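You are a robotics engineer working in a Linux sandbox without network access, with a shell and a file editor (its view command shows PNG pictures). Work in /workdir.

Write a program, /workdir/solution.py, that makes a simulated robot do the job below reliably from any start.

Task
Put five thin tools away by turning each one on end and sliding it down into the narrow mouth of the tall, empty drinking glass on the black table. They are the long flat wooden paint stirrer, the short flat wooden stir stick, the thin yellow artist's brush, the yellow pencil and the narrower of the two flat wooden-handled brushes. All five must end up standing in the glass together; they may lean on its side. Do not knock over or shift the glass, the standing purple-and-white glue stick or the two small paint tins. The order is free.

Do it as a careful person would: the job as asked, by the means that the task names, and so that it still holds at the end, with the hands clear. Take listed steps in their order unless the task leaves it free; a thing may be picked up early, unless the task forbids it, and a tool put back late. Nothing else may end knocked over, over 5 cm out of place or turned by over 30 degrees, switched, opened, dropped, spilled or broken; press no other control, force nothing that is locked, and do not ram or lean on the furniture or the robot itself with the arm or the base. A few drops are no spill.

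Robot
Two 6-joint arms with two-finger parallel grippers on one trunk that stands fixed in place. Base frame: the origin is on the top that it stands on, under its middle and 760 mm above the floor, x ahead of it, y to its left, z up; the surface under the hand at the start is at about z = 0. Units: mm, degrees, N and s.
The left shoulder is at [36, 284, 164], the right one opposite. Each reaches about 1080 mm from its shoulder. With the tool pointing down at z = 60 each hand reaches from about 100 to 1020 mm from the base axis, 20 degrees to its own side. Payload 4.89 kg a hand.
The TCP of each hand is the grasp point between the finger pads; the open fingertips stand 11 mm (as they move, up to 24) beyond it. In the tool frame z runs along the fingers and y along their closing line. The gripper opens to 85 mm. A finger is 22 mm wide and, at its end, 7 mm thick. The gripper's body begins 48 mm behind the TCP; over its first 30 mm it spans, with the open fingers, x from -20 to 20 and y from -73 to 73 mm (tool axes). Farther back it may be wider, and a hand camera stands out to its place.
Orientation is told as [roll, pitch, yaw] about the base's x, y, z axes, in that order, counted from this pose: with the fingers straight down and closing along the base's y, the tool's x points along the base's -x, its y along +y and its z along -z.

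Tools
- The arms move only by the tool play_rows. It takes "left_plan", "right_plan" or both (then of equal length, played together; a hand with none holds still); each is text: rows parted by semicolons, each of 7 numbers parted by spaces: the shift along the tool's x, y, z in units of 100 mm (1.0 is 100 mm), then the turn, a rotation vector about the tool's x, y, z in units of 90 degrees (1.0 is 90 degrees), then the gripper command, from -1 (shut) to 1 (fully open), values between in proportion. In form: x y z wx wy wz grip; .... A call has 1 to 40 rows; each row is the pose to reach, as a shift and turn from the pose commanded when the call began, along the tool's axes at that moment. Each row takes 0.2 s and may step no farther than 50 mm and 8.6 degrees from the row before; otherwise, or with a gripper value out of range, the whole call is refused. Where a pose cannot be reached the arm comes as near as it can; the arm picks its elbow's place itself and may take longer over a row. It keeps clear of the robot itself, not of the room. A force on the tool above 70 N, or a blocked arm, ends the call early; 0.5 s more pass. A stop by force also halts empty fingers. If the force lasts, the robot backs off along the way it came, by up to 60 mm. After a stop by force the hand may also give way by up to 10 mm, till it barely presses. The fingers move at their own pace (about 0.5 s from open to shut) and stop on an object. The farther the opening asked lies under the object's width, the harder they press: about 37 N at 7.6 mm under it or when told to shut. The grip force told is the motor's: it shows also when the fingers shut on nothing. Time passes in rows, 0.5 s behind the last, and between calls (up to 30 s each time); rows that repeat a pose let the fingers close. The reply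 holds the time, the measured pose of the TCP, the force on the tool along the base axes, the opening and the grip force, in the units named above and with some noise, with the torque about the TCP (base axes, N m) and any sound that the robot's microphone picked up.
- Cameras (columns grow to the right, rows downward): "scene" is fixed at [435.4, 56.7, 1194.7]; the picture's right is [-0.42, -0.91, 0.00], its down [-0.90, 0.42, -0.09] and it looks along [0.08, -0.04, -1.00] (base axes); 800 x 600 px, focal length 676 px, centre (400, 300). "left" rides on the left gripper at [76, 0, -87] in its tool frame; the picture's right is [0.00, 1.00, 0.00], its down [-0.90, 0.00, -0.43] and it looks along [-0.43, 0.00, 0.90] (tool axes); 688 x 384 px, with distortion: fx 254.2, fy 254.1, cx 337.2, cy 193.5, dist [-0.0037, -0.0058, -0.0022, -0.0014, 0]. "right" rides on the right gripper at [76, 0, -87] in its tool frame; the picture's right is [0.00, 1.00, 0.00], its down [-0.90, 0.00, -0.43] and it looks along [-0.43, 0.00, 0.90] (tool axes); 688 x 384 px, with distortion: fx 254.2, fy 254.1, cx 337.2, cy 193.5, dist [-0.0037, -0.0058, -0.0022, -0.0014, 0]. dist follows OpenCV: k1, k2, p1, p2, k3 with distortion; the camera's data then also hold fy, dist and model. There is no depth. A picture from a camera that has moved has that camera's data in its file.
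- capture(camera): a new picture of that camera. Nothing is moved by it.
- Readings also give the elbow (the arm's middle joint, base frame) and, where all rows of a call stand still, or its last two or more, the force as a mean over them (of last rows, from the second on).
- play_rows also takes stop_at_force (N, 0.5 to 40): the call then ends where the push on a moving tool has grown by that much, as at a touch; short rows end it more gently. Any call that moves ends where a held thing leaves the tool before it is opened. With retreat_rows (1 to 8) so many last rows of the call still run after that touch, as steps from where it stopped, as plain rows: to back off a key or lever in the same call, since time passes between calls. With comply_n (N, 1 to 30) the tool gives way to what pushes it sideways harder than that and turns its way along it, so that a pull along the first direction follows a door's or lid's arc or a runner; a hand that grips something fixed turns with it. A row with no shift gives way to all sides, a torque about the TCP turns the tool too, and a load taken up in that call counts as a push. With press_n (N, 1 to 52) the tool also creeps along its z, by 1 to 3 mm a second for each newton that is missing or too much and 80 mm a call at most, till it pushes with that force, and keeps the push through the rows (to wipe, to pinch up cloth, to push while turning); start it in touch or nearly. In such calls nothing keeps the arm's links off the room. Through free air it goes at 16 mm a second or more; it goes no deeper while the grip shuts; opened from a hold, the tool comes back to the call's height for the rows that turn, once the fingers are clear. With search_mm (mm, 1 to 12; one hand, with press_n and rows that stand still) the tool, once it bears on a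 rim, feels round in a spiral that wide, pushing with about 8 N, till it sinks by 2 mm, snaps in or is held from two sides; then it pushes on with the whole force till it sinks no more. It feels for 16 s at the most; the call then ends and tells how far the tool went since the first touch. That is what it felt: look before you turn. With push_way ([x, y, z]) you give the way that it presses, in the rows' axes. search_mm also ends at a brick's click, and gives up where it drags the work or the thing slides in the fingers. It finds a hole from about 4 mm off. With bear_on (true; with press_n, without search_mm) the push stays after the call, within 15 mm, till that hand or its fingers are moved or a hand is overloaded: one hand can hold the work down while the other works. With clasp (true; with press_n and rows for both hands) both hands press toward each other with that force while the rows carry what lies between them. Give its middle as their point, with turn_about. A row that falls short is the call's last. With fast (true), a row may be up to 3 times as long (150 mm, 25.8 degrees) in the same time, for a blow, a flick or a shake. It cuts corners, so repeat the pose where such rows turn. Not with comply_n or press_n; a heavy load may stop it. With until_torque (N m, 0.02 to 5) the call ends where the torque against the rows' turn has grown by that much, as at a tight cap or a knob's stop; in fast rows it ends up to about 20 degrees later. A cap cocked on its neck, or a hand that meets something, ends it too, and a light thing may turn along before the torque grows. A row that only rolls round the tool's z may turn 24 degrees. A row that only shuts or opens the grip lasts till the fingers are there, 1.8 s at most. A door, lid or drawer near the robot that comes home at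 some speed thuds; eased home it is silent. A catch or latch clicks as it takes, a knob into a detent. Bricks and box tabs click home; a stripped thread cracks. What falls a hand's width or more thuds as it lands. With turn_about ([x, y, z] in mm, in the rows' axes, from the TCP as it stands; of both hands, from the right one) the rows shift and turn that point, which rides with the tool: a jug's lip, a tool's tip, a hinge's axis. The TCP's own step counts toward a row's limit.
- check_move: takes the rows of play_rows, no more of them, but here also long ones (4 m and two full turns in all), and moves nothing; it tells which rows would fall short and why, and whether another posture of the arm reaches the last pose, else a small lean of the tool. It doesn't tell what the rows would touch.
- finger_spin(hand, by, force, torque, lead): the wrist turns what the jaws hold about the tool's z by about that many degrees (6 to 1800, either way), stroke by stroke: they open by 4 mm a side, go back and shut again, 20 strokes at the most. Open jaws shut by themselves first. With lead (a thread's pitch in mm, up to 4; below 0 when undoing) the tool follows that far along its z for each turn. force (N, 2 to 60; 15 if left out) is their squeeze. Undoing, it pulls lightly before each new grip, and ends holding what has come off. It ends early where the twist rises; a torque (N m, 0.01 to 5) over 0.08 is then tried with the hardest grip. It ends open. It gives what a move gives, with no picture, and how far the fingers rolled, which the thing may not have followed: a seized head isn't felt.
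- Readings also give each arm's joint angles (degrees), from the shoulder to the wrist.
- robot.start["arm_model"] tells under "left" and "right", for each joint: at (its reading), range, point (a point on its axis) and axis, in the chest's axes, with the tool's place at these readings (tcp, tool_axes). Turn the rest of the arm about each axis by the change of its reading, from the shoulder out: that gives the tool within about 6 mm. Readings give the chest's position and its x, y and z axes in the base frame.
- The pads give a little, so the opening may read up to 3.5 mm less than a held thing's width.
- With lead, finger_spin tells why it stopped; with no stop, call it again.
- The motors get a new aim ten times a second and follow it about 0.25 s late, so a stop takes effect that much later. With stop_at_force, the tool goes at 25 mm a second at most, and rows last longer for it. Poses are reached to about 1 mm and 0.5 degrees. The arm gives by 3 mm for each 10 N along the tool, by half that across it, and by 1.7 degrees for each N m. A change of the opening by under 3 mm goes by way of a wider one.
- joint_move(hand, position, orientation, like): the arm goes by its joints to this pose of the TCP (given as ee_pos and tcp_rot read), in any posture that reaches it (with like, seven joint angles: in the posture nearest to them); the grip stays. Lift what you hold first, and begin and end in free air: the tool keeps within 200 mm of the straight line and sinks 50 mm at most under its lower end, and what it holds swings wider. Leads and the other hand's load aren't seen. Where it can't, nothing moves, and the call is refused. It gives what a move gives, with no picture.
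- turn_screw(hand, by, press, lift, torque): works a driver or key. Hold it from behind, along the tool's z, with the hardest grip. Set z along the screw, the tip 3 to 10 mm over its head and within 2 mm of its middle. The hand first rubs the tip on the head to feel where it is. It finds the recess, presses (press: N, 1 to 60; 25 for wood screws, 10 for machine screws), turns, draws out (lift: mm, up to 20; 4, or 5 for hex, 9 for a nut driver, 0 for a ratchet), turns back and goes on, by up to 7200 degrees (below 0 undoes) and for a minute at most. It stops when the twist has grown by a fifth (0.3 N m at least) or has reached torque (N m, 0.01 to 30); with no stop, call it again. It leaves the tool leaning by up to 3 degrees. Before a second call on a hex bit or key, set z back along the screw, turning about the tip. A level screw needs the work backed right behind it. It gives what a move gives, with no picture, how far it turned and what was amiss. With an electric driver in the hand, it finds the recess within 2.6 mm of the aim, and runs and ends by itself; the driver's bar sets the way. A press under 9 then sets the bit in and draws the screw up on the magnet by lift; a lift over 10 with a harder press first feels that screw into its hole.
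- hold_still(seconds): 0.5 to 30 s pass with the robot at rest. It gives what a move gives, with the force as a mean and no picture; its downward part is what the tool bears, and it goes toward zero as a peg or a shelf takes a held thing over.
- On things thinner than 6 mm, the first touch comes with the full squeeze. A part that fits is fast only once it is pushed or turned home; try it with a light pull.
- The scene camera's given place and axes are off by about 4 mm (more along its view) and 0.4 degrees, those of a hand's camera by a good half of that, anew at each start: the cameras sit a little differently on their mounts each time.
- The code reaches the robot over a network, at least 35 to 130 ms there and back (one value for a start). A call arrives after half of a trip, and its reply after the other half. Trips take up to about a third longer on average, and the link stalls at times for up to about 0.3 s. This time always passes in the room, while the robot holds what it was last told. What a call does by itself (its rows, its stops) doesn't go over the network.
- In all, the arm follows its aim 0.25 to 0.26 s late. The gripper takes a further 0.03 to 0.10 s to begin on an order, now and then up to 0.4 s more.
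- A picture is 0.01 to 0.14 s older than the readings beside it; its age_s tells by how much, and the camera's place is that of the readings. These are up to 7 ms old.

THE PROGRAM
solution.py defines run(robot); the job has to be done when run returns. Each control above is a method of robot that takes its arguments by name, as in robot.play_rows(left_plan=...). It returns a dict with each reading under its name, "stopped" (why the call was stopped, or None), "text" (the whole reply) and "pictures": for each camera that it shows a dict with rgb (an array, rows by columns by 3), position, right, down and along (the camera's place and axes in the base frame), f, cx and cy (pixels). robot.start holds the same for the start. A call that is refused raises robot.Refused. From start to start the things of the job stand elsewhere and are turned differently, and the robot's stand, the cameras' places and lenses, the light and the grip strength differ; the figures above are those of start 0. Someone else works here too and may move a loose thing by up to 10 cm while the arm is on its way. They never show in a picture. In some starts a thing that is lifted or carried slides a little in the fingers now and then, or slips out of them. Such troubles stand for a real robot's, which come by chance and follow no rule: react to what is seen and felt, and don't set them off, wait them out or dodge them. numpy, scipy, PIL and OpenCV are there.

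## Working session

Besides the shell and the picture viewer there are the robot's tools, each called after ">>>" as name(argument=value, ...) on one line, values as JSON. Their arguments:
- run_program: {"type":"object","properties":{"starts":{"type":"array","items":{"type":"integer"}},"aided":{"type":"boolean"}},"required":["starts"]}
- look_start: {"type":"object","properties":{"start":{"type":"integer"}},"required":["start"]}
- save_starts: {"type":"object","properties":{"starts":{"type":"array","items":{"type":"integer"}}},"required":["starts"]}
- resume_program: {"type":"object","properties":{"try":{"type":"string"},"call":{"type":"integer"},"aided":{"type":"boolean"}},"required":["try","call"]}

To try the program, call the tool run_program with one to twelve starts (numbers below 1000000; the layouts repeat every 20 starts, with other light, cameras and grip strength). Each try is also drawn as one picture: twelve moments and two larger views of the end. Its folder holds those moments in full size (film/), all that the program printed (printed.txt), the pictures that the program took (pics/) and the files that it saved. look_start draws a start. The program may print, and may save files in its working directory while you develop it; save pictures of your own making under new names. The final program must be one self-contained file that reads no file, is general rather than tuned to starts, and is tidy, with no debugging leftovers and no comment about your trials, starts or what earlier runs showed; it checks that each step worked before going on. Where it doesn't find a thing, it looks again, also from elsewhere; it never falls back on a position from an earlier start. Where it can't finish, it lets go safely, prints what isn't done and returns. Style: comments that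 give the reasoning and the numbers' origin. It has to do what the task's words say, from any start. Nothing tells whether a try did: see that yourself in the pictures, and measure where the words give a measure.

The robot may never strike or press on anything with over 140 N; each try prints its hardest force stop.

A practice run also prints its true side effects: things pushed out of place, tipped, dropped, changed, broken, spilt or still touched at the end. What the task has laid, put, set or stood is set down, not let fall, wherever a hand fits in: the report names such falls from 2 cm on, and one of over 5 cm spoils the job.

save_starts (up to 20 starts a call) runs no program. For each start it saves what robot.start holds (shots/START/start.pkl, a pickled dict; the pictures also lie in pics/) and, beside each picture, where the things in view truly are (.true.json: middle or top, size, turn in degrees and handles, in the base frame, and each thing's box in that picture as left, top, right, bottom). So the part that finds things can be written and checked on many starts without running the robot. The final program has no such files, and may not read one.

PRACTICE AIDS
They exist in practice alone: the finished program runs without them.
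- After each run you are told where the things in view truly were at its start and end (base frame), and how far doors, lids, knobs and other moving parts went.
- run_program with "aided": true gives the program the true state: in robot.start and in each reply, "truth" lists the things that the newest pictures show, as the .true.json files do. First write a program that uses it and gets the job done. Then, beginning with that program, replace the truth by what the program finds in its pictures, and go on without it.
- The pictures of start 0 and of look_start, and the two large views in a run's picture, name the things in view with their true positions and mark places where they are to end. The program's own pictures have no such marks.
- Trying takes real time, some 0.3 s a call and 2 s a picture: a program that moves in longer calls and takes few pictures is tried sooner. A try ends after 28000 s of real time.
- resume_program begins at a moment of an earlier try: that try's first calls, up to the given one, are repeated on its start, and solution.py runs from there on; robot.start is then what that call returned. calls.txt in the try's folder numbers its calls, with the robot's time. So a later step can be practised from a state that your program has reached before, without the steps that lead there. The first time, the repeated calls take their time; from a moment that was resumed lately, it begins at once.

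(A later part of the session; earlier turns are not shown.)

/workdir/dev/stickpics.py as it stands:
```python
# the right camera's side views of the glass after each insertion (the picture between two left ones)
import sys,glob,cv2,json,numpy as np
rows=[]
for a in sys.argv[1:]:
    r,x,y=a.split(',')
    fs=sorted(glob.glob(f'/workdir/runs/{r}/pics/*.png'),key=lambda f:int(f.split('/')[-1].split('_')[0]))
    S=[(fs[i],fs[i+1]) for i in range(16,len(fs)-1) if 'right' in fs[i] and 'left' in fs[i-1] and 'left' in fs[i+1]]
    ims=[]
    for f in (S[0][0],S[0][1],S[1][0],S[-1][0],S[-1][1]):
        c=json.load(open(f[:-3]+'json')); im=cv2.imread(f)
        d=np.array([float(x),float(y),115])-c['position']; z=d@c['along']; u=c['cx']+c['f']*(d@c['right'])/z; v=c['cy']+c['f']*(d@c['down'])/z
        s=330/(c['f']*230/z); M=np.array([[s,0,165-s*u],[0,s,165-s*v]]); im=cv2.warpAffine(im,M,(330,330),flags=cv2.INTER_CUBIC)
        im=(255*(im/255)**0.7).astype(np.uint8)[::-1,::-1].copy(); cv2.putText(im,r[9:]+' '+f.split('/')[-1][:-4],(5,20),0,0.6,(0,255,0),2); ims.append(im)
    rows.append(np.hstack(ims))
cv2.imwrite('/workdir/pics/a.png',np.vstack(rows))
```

>>> run_program(starts=[312,313,314,315,316,317])

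```text
start 312: the program ran to its end; ended at 622 s after 245 calls; force stops 0; side effects: none; picture: runs/021_start312/film.png
truly, at the start (base frame, mm): wooden paint paddle middle [500.0, 180.0, 74.0], turned -90.0 degrees; tall glass middle [596.0, 106.0, 75.0], turned 90.0 degrees; round display stand middle [604.0, -216.0, 34.0], turned -90.0 degrees; yellow artist brush middle [375.0, -214.0, 42.0], turned 0.0 degrees; pencil middle [733.0, 153.0, 4.0], turned 74.0 degrees; narrow chip brush middle [382.0, -238.0, 46.0], turned -6.0 degrees; wooden stir stick middle [830.0, 0.0, 73.0], turned -90.0 degrees; glue stick middle [963.0, -9.0, 49.0], turned -26.0 degrees; brown jar lid middle [661.0, -190.0, 185.0], turned -89.0 degrees; gold paint flip lid middle [611.0, -272.0, 159.0], turned to -0.0 degrees (shut 0.0, open 150.0); pearl paint flip lid middle [585.0, -318.0, 159.0], turned to -0.0 degrees (shut 0.0, open 150.0); silver glitter paint flip lid middle [589.0, -138.0, 159.0], turned to -0.0 degrees (shut 0.0, open 150.0); black bottle cap middle [611.0, -272.0, 148.0], turned -98.0 degrees; gold glitter paint flip lid middle [565.0, -107.0, 159.0], turned to -0.0 degrees (shut 0.0, open 150.0); black bottle cap middle [585.0, -318.0, 148.0], turned -86.0 degrees; black bottle cap middle [589.0, -138.0, 148.0], turned -76.0 degrees
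truly, at the end (base frame, mm): wooden paint paddle middle [577.0, 117.0, 139.0], turned -32.0 degrees; tall glass middle [596.0, 106.0, 75.0], turned 90.0 degrees; round display stand middle [604.0, -216.0, 34.0], turned -90.0 degrees; yellow artist brush middle [593.0, 87.0, 103.0], turned -51.0 degrees; pencil middle [612.0, 116.0, 100.0], turned -17.0 degrees; narrow chip brush middle [609.0, 97.0, 111.0], turned -30.0 degrees; wooden stir stick middle [615.0, 95.0, 89.0], turned 155.0 degrees; glue stick middle [963.0, -9.0, 49.0], turned -26.0 degrees; pearl paint flip lid middle [585.0, -318.0, 159.0], turned to -0.0 degrees (shut 0.0, open 150.0); black bottle cap middle [585.0, -318.0, 148.0], turned -86.0 degrees; old picture on canvas middle [365.0, 435.0, 9.0], turned -90.0 degrees; wide chip brush middle [382.0, -284.0, 42.0], turned -10.0 degrees; white rag middle [418.0, -401.0, 10.0]; silver paint flip lid middle [630.0, -335.0, 159.0], turned to -0.0 degrees (shut 0.0, open 150.0); black bottle cap middle [630.0, -335.0, 148.0], turned -70.0 degrees; gold paint flip lid middle [611.0, -272.0, 159.0], turned to -0.0 degrees (shut 0.0, open 150.0)
truly, parts that move: gold paint flip lid turns from 0 (shut) to 150 (open) degrees: -0 at the start, -0 to -0 on the way, -0 at the end; pearl paint flip lid turns from 0 (shut) to 150 (open) degrees: -0 at the start, -0 to -0 on the way, -0 at the end; silver glitter paint flip lid turns from 0 (shut) to 150 (open) degrees: -0 at the start, -0 to -0 on the way, -0 at the end; gold glitter paint flip lid turns from 0 (shut) to 150 (open) degrees: -0 at the start, -0 to -0 on the way, -0 at the end; silver paint flip lid turns from 0 (shut) to 150 (open) degrees: -0 at the start, -0 to -0 on the way, -0 at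 the end
pencil: it slipped out of the fingers
recovering: the left arm was stopped on its way
all five tools stand in the glass

start 313: the program ran to its end; ended at 577 s after 232 calls; force stops 0; side effects: none; picture: runs/021_start313/film.png
truly, at the start (base frame, mm): wooden paint paddle middle [500.0, 230.0, 74.0], turned -90.0 degrees; tall glass middle [613.0, 76.0, 75.0], turned 130.0 degrees; round display stand middle [604.0, -166.0, 34.0], turned -90.0 degrees; yellow artist brush middle [375.0, -164.0, 42.0], turned 0.0 degrees; pencil middle [822.0, 230.0, 4.0], turned -62.0 degrees; narrow chip brush middle [382.0, -188.0, 46.0], turned -6.0 degrees; wooden stir stick middle [830.0, 50.0, 73.0], turned -90.0 degrees; glue stick middle [967.0, 96.0, 49.0], turned 153.0 degrees; gold glitter paint flip lid middle [565.0, -57.0, 159.0], turned to -0.0 degrees (shut 0.0, open 150.0); silver glitter paint flip lid middle [589.0, -88.0, 159.0], turned to -0.0 degrees (shut 0.0, open 150.0); black bottle cap middle [565.0, -57.0, 148.0], turned -93.0 degrees; black bottle cap middle [589.0, -88.0, 148.0], turned -76.0 degrees; brown jar lid middle [661.0, -140.0, 185.0], turned -89.0 degrees; gold paint flip lid middle [611.0, -222.0, 159.0], turned to -0.0 degrees (shut 0.0, open 150.0); pearl paint flip lid middle [585.0, -268.0, 159.0], turned to -0.0 degrees (shut 0.0, open 150.0); black bottle cap middle [611.0, -222.0, 148.0], turned -98.0 degrees
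truly, at the end (base frame, mm): wooden paint paddle middle [594.0, 87.0, 139.0], turned -24.0 degrees; tall glass middle [613.0, 76.0, 75.0], turned 130.0 degrees; round display stand middle [604.0, -166.0, 34.0], turned -90.0 degrees; yellow artist brush middle [606.0, 58.0, 103.0], turned -78.0 degrees; pencil middle [629.0, 87.0, 99.0], turned 163.0 degrees; narrow chip brush middle [626.0, 68.0, 111.0], turned -31.0 degrees; glue stick middle [967.0, 96.0, 49.0], turned 153.0 degrees; old picture on canvas middle [365.0, 485.0, 9.0], turned -90.0 degrees; pearl paint flip lid middle [585.0, -268.0, 159.0], turned to -0.0 degrees (shut 0.0, open 150.0); black bottle cap middle [586.0, -268.0, 148.0], turned -86.0 degrees; white rag middle [418.0, -351.0, 10.0]; rinsing jar middle [500.0, -630.0, 58.0], turned -90.0 degrees; silver paint flip lid middle [630.0, -285.0, 159.0], turned to -0.0 degrees (shut 0.0, open 150.0); wide chip brush middle [383.0, -233.0, 42.0], turned -10.0 degrees; black bottle cap middle [630.0, -285.0, 148.0], turned -70.0 degrees; pearl paint bottle middle [586.0, -268.0, 107.0], turned -86.0 degrees
truly, parts that move: gold glitter paint flip lid turns from 0 (shut) to 150 (open) degrees: -0 at the start, -0 to -0 on the way, -0 at the end; silver glitter paint flip lid turns from 0 (shut) to 150 (open) degrees: -0 at the start, -0 to -0 on the way, -0 at the end; gold paint flip lid turns from 0 (shut) to 150 (open) degrees: -0 at the start, -0 to -0 on the way, -0 at the end; pearl paint flip lid turns from 0 (shut) to 150 (open) degrees: -0 at the start, -0 to -0 on the way, -0 at the end; silver paint flip lid turns from 0 (shut) to 150 (open) degrees: -0 at the start, -0 to -0 on the way, -0 at the end
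all five tools stand in the glass

start 314: the program ran to its end; ended at 663 s after 281 calls; force stops 0; side effects: none; picture: runs/021_start314/film.png
truly, at the start (base frame, mm): wooden paint paddle middle [450.0, 230.0, 74.0], turned -90.0 degrees; tall glass middle [559.0, 118.0, 75.0], turned 87.0 degrees; round display stand middle [554.0, -166.0, 34.0], turned -90.0 degrees; yellow artist brush middle [325.0, -164.0, 42.0], turned 0.0 degrees; pencil middle [602.0, 266.0, 4.0], turned -31.0 degrees; narrow chip brush middle [332.0, -188.0, 46.0], turned -6.0 degrees; wooden stir stick middle [780.0, 50.0, 73.0], turned -90.0 degrees; glue stick middle [958.0, 212.0, 49.0], turned 0.0 degrees; gold glitter paint flip lid middle [515.0, -57.0, 159.0], turned to -0.0 degrees (shut 0.0, open 150.0); silver glitter paint flip lid middle [539.0, -88.0, 159.0], turned to -0.0 degrees (shut 0.0, open 150.0); black bottle cap middle [515.0, -57.0, 148.0], turned -93.0 degrees; black bottle cap middle [539.0, -88.0, 148.0], turned -76.0 degrees; brown jar lid middle [611.0, -140.0, 185.0], turned -89.0 degrees; gold paint flip lid middle [561.0, -222.0, 159.0], turned to -0.0 degrees (shut 0.0, open 150.0); pearl paint flip lid middle [535.0, -268.0, 159.0], turned to -0.0 degrees (shut 0.0, open 150.0); small enamel tin middle [450.0, 230.0, 36.0], turned -90.0 degrees
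truly, at the end (base frame, mm): wooden paint paddle middle [540.0, 130.0, 139.0], turned -30.0 degrees; tall glass middle [559.0, 118.0, 75.0], turned 87.0 degrees; round display stand middle [554.0, -166.0, 34.0], turned -90.0 degrees; yellow artist brush middle [555.0, 99.0, 103.0], turned -65.0 degrees; pencil middle [576.0, 130.0, 100.0], turned -18.0 degrees; narrow chip brush middle [573.0, 110.0, 111.0], turned -30.0 degrees; wooden stir stick middle [578.0, 109.0, 89.0], turned 149.0 degrees; glue stick middle [958.0, 212.0, 49.0], turned 0.0 degrees; pearl paint flip lid middle [535.0, -268.0, 159.0], turned to -0.0 degrees (shut 0.0, open 150.0); black bottle cap middle [536.0, -268.0, 148.0], turned -86.0 degrees; silver paint flip lid middle [580.0, -285.0, 159.0], turned to -0.0 degrees (shut 0.0, open 150.0); old picture on canvas middle [315.0, 485.0, 9.0], turned -90.0 degrees; black bottle cap middle [580.0, -285.0, 148.0], turned -70.0 degrees; rinsing jar middle [450.0, -630.0, 58.0], turned -90.0 degrees; white rag middle [368.0, -351.0, 10.0]; pearl paint bottle middle [536.0, -268.0, 107.0], turned -86.0 degrees
truly, parts that move: gold glitter paint flip lid turns from 0 (shut) to 150 (open) degrees: -0 at the start, -0 to -0 on the way, -0 at the end; silver glitter paint flip lid turns from 0 (shut) to 150 (open) degrees: -0 at the start, -0 to -0 on the way, -0 at the end; gold paint flip lid turns from 0 (shut) to 150 (open) degrees: -0 at the start, -0 to -0 on the way, -0 at the end; pearl paint flip lid turns from 0 (shut) to 150 (open) degrees: -0 at the start, -0 to -0 on the way, -0 at the end; silver paint flip lid turns from 0 (shut) to 150 (open) degrees: -0 at the start, -0 to -0 on the way, -0 at the end
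all five tools stand in the glass

start 315: the program ran to its end; ended at 562 s after 237 calls; force stops 0; side effects: none; picture: runs/021_start315/film.png
truly, at the start (base frame, mm): wooden paint paddle middle [500.0, 180.0, 74.0], turned -90.0 degrees; tall glass middle [581.0, 56.0, 75.0], turned 86.0 degrees; round display stand middle [604.0, -216.0, 34.0], turned -90.0 degrees; yellow artist brush middle [375.0, -214.0, 42.0], turned 0.0 degrees; pencil middle [785.0, 232.0, 4.0], turned -173.0 degrees; narrow chip brush middle [382.0, -238.0, 46.0], turned -6.0 degrees; wooden stir stick middle [830.0, 0.0, 73.0], turned -90.0 degrees; glue stick middle [1077.0, 215.0, 49.0], turned -95.0 degrees; gold glitter paint flip lid middle [565.0, -107.0, 159.0], turned to -0.0 degrees (shut 0.0, open 150.0); silver glitter paint flip lid middle [589.0, -138.0, 159.0], turned to -0.0 degrees (shut 0.0, open 150.0); black bottle cap middle [565.0, -107.0, 148.0], turned -93.0 degrees; black bottle cap middle [589.0, -138.0, 148.0], turned -76.0 degrees; brown jar lid middle [661.0, -190.0, 185.0], turned -89.0 degrees; gold paint flip lid middle [611.0, -272.0, 159.0], turned to -0.0 degrees (shut 0.0, open 150.0); pearl paint flip lid middle [585.0, -318.0, 159.0], turned to -0.0 degrees (shut 0.0, open 150.0); black bottle cap middle [611.0, -272.0, 148.0], turned -98.0 degrees
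truly, at the end (base frame, mm): wooden paint paddle middle [562.0, 68.0, 139.0], turned -23.0 degrees; tall glass middle [581.0, 56.0, 75.0], turned 86.0 degrees; round display stand middle [604.0, -216.0, 34.0], turned -90.0 degrees; yellow artist brush middle [579.0, 38.0, 103.0], turned -47.0 degrees; pencil middle [597.0, 67.0, 100.0], turned 171.0 degrees; narrow chip brush middle [594.0, 49.0, 111.0], turned -29.0 degrees; glue stick middle [1077.0, 215.0, 49.0], turned -95.0 degrees; pearl paint flip lid middle [585.0, -318.0, 159.0], turned to -0.0 degrees (shut 0.0, open 150.0); black bottle cap middle [586.0, -318.0, 148.0], turned -86.0 degrees; old picture on canvas middle [365.0, 435.0, 9.0], turned -90.0 degrees; wide chip brush middle [383.0, -284.0, 42.0], turned -10.0 degrees; white rag middle [418.0, -401.0, 10.0]; silver paint flip lid middle [630.0, -335.0, 159.0], turned to -0.0 degrees (shut 0.0, open 150.0); black bottle cap middle [630.0, -335.0, 148.0], turned -70.0 degrees; gold paint flip lid middle [611.0, -272.0, 159.0], turned to -0.0 degrees (shut 0.0, open 150.0); pearl paint bottle middle [586.0, -318.0, 107.0], turned -86.0 degrees
truly, parts that move: gold glitter paint flip lid turns from 0 (shut) to 150 (open) degrees: -0 at the start, -0 to -0 on the way, -0 at the end; silver glitter paint flip lid turns from 0 (shut) to 150 (open) degrees: -0 at the start, -0 to -0 on the way, -0 at the end; gold paint flip lid turns from 0 (shut) to 150 (open) degrees: -0 at the start, -0 to -0 on the way, -0 at the end; pearl paint flip lid turns from 0 (shut) to 150 (open) degrees: -0 at the start, -0 to -0 on the way, -0 at the end; silver paint flip lid turns from 0 (shut) to 150 (open) degrees: -0 at the start, -0 to -0 on the way, -0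 at the end
all five tools stand in the glass

start 316: the program ran to its end; ended at 622 s after 262 calls; force stops 0; side effects: none; picture: runs/021_start316/film.png
truly, at the start (base frame, mm): wooden paint paddle middle [500.0, 230.0, 74.0], turned -90.0 degrees; tall glass middle [585.0, 113.0, 75.0], turned -10.0 degrees; round display stand middle [604.0, -166.0, 34.0], turned -90.0 degrees; yellow artist brush middle [375.0, -164.0, 42.0], turned 0.0 degrees; pencil middle [793.0, 174.0, 4.0], turned -42.0 degrees; narrow chip brush middle [382.0, -188.0, 46.0], turned -6.0 degrees; wooden stir stick middle [830.0, 50.0, 73.0], turned -90.0 degrees; glue stick middle [1071.0, 230.0, 49.0], turned 17.0 degrees; gold glitter paint flip lid middle [565.0, -57.0, 159.0], turned to -0.0 degrees (shut 0.0, open 150.0); black bottle cap middle [565.0, -57.0, 148.0], turned -93.0 degrees; silver glitter paint flip lid middle [589.0, -88.0, 159.0], turned to -0.0 degrees (shut 0.0, open 150.0); small enamel tin middle [500.0, 230.0, 36.0], turned -90.0 degrees; black bottle cap middle [589.0, -88.0, 148.0], turned -76.0 degrees; gold paint cup middle [585.0, 370.0, 22.0], turned -90.0 degrees; brown jar lid middle [661.0, -140.0, 185.0], turned -89.0 degrees; silver paint cup middle [585.0, 470.0, 22.0], turned -90.0 degrees
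truly, at the end (base frame, mm): wooden paint paddle middle [565.0, 124.0, 139.0], turned -35.0 degrees; tall glass middle [585.0, 113.0, 75.0], turned -10.0 degrees; round display stand middle [604.0, -166.0, 34.0], turned -90.0 degrees; yellow artist brush middle [583.0, 95.0, 103.0], turned -50.0 degrees; pencil middle [601.0, 124.0, 99.0], turned 171.0 degrees; narrow chip brush middle [598.0, 106.0, 111.0], turned -33.0 degrees; wooden stir stick middle [604.0, 103.0, 89.0], turned 152.0 degrees; glue stick middle [1071.0, 230.0, 49.0], turned 17.0 degrees; old picture on canvas middle [365.0, 485.0, 9.0], turned -90.0 degrees; pearl paint flip lid middle [585.0, -268.0, 159.0], turned to -0.0 degrees (shut 0.0, open 150.0); black bottle cap middle [586.0, -268.0, 148.0], turned -86.0 degrees; white rag middle [418.0, -351.0, 10.0]; rinsing jar middle [500.0, -630.0, 58.0], turned -90.0 degrees; silver paint flip lid middle [630.0, -285.0, 159.0], turned to -0.0 degrees (shut 0.0, open 150.0); wide chip brush middle [385.0, -232.0, 43.0], turned -10.0 degrees; black bottle cap middle [630.0, -285.0, 148.0], turned -70.0 degrees
truly, parts that move: gold glitter paint flip lid turns from 0 (shut) to 150 (open) degrees: -0 at the start, -0 to -0 on the way, -0 at the end; silver glitter paint flip lid turns from 0 (shut) to 150 (open) degrees: -0 at the start, -0 to -0 on the way, -0 at the end; gold paint flip lid turns from 0 (shut) to 150 (open) degrees: -0 at the start, -0 to -0 on the way, -0 at the end; pearl paint flip lid turns from 0 (shut) to 150 (open) degrees: -0 at the start, -0 to -0 on the way, -0 at the end; silver paint flip lid turns from 0 (shut) to 150 (open) degrees: -0 at the start, -0 to -0 on the way, -0 at the end
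all five tools stand in the glass

start 317: the program ran to its end; ended at 575 s after 245 calls; force stops 0; side effects: none; picture: runs/021_start317/film.png
truly, at the start (base frame, mm): wooden paint paddle middle [500.0, 180.0, 74.0], turned -90.0 degrees; tall glass middle [580.0, 70.0, 75.0], turned -90.0 degrees; round display stand middle [604.0, -216.0, 34.0], turned -90.0 degrees; yellow artist brush middle [375.0, -214.0, 42.0], turned 0.0 degrees; pencil middle [741.0, 110.0, 4.0], turned -89.0 degrees; narrow chip brush middle [382.0, -238.0, 46.0], turned -6.0 degrees; wooden stir stick middle [830.0, 0.0, 73.0], turned -90.0 degrees; glue stick middle [986.0, 141.0, 49.0], turned -1.0 degrees; pearl paint flip lid middle [585.0, -318.0, 159.0], turned to -0.0 degrees (shut 0.0, open 150.0); gold paint flip lid middle [611.0, -272.0, 159.0], turned to -0.0 degrees (shut 0.0, open 150.0); black bottle cap middle [586.0, -318.0, 148.0], turned -86.0 degrees; black bottle cap middle [611.0, -272.0, 148.0], turned -98.0 degrees; silver paint flip lid middle [630.0, -335.0, 159.0], turned to -0.0 degrees (shut 0.0, open 150.0); brown jar lid middle [661.0, -190.0, 185.0], turned -89.0 degrees; black bottle cap middle [630.0, -335.0, 148.0], turned -70.0 degrees; silver glitter paint flip lid middle [589.0, -138.0, 159.0], turned to -0.0 degrees (shut 0.0, open 150.0)
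truly, at the end (base frame, mm): wooden paint paddle middle [561.0, 82.0, 139.0], turned -33.0 degrees; tall glass middle [580.0, 70.0, 75.0], turned -90.0 degrees; round display stand middle [604.0, -216.0, 34.0], turned -90.0 degrees; yellow artist brush middle [578.0, 52.0, 103.0], turned -52.0 degrees; pencil middle [596.0, 82.0, 99.0], turned 163.0 degrees; narrow chip brush middle [593.0, 63.0, 111.0], turned -31.0 degrees; glue stick middle [986.0, 141.0, 49.0], turned -1.0 degrees; pearl paint flip lid middle [585.0, -318.0, 159.0], turned to -0.0 degrees (shut 0.0, open 150.0); black bottle cap middle [586.0, -318.0, 148.0], turned -86.0 degrees; old picture on canvas middle [365.0, 435.0, 9.0], turned -90.0 degrees; wide chip brush middle [383.0, -284.0, 42.0], turned -10.0 degrees; white rag middle [418.0, -401.0, 10.0]; silver paint flip lid middle [630.0, -335.0, 159.0], turned to -0.0 degrees (shut 0.0, open 150.0); black bottle cap middle [630.0, -335.0, 148.0], turned -70.0 degrees; gold paint flip lid middle [611.0, -272.0, 159.0], turned to -0.0 degrees (shut 0.0, open 150.0); pearl paint bottle middle [586.0, -318.0, 107.0], turned -86.0 degrees
truly, parts that move: pearl paint flip lid turns from 0 (shut) to 150 (open) degrees: -0 at the start, -0 to -0 on the way, -0 at the end; gold paint flip lid turns from 0 (shut) to 150 (open) degrees: -0 at the start, -0 to -0 on the way, -0 at the end; silver paint flip lid turns from 0 (shut) to 150 (open) degrees: -0 at the start, -0 to -0 on the way, -0 at the end; silver glitter paint flip lid turns from 0 (shut) to 150 (open) degrees: -0 at the start, -0 to -0 on the way, -0 at the end; gold glitter paint flip lid turns from 0 (shut) to 150 (open) degrees: -0 at the start, -0 to -0 on the way, -0 at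 the end
all five tools stand in the glass
```

```bash
cd /workdir && python3 dev/stickpics.py 021_start313,613,76 021_start315,581,56 021_start317,580,70; cat runs/021_start312/calls.txt | sed -n 165,225p | tr '\n' ';'; ls runs/021_start312/pics | grep png | tr '\n' ' '
```

```text
165 417.2 s play_rows;166 418.2 s play_rows;167 421.8 s play_rows;168 423.2 s play_rows;169 424.2 s play_rows;170 425.1 s play_rows;171 426.6 s play_rows;172 432.2 s play_rows;173 432.3 s capture;174 434.7 s play_rows;175 434.8 s capture;176 438.0 s play_rows;177 438.1 s capture;178 443.3 s play_rows;179 443.4 s capture;180 454.7 s play_rows;181 454.8 s capture;182 458.8 s play_rows;183 458.9 s capture;184 460.9 s play_rows;185 463.4 s play_rows;186 464.4 s play_rows;187 464.5 s capture;188 465.7 s play_rows;189 466.8 s play_rows;190 470.2 s play_rows;191 471.6 s play_rows;192 472.6 s play_rows;193 473.8 s play_rows;194 481.8 s play_rows;195 489.0 s play_rows;196 489.1 s capture;197 494.8 s play_rows;198 494.9 s capture;199 495.0 s capture;200 496.2 s play_rows;201 497.2 s play_rows;202 505.7 s play_rows;203 508.1 s play_rows;204 509.5 s play_rows;205 510.7 s play_rows;206 514.7 s play_rows;207 514.8 s capture;208 516.4 s play_rows;209 516.5 s capture;210 519.8 s play_rows;211 519.9 s capture;212 529.0 s play_rows;213 536.1 s play_rows;214 536.2 s capture;215 540.0 s play_rows;216 540.1 s capture;217 542.0 s play_rows;218 544.8 s play_rows;219 545.8 s play_rows;220 545.9 s capture;221 547.2 s play_rows;222 552.6 s play_rows;223 554.0 s play_rows;224 555.0 s play_rows;225 556.2 s play_rows;000_left.png 000_right.png 000_scene.png 004_right.png 007_right.png 009_right.png 012_right.png 015_right.png 019_left.png 022_left.png 025_left.png 027_left.png 030_left.png 033_left.png 035_left.png 038_left.png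 041_left.png 043_left.png 046_left.png 049_left.png 051_left.png 056_left.png 066_right.png 069_right.png 070_left.png 080_left.png 082_right.png 084_left.png 088_left.png 090_left.png 095_left.png 113_left.png 116_left.png 120_left.png 130_right.png 132_right.png 133_left.png 142_left.png 144_right.png 146_left.png 150_left.png 152_left.png 157_left.png 167_right.png 170_right.png 171_left.png 179_left.png 181_right.png 183_left.png 187_left.png 189_left.png 193_left.png 206_left.png 208_left.png 210_left.png 213_left.png 215_left.png 217_left.png 221_left.png 231_right.png 234_right.png 235_left.png 243_left.png 245_right.png 247_left.png 251_left.png 253_left.png 257_left.png 266_right.png 268_right.png 269_left.png 278_left.png 280_right.png 282_left.png 
```

View /workdir/pics/a.png

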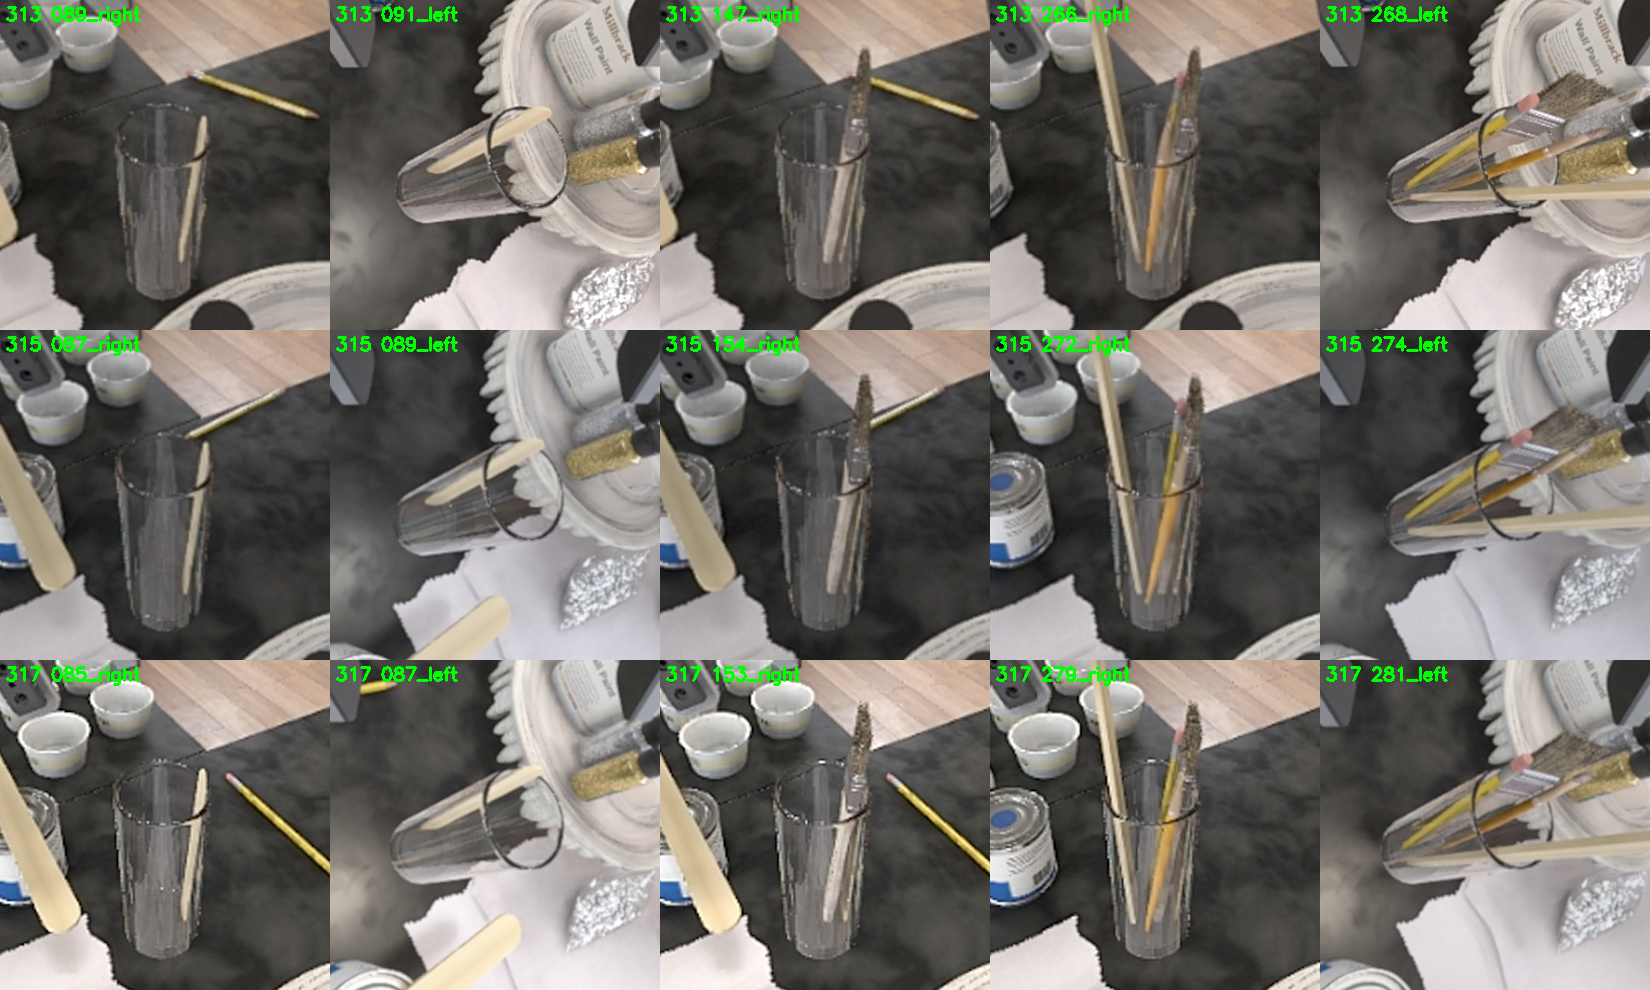

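View /workdir/runs/021_start312/film.png

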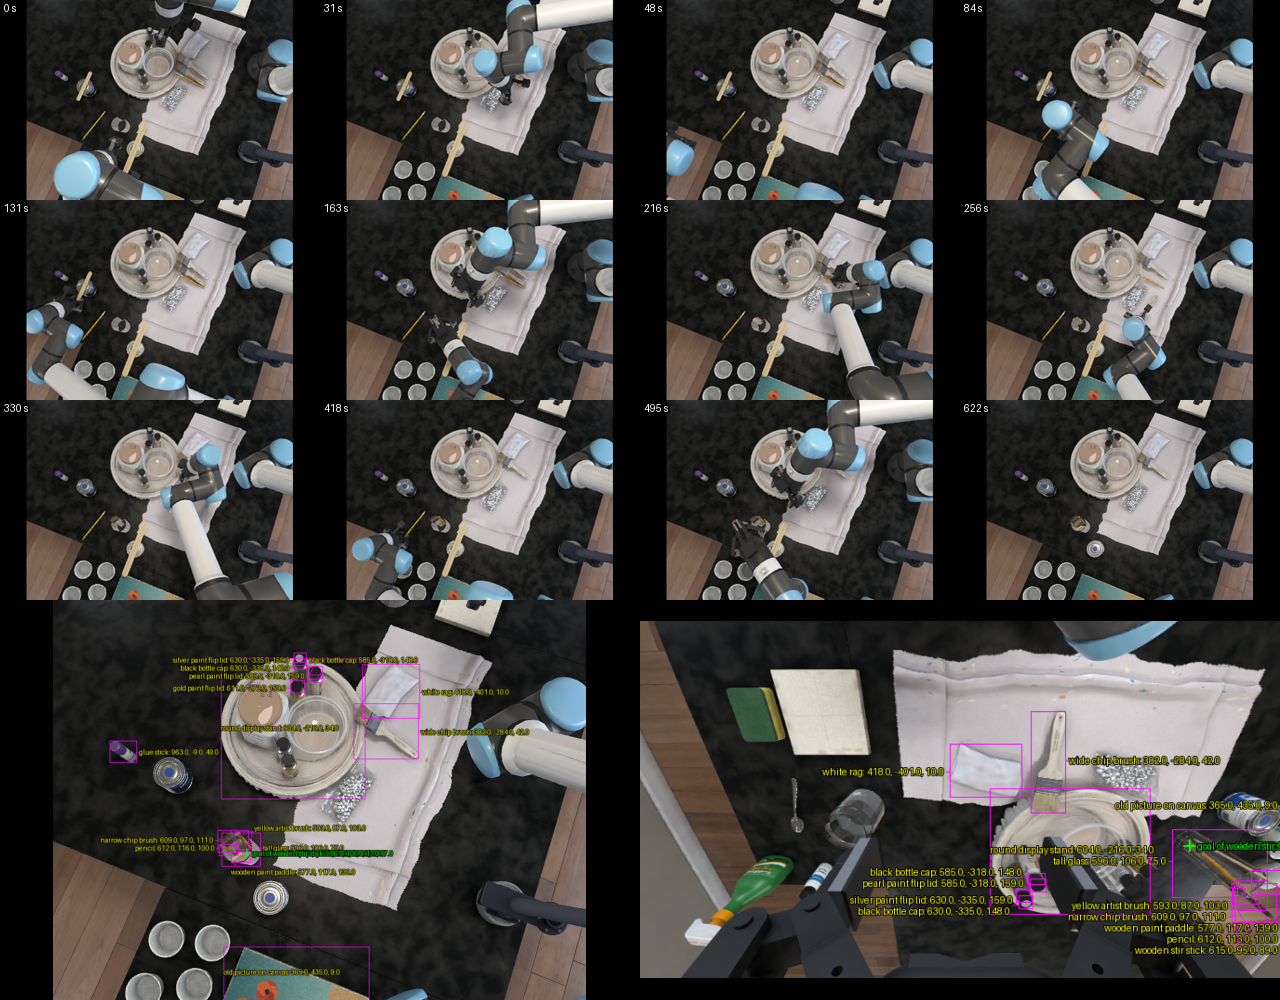

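```bash
cd /workdir && python3 - <<'E'
import cv2,numpy as np
d='runs/021_start312/pics/'
ims=[cv2.imread(d+n+'.png') for n in ('189_left','193_left','206_left','215_left')]
for im,n in zip(ims,('189','193','206','215')): cv2.putText(im,n,(5,20),0,0.7,(0,255,0),2)
cv2.imwrite('pics/a.png',np.vstack([np.hstack(ims[:2]),np.hstack(ims[2:])]))
E
head -5 runs/021_start312/calls.txt; cmp solution.py final_020.py && echo same
```

```text
1 4.5 s play_rows
2 7.5 s play_rows
3 7.7 s capture
4 13.0 s play_rows
5 13.1 s capture
same
```

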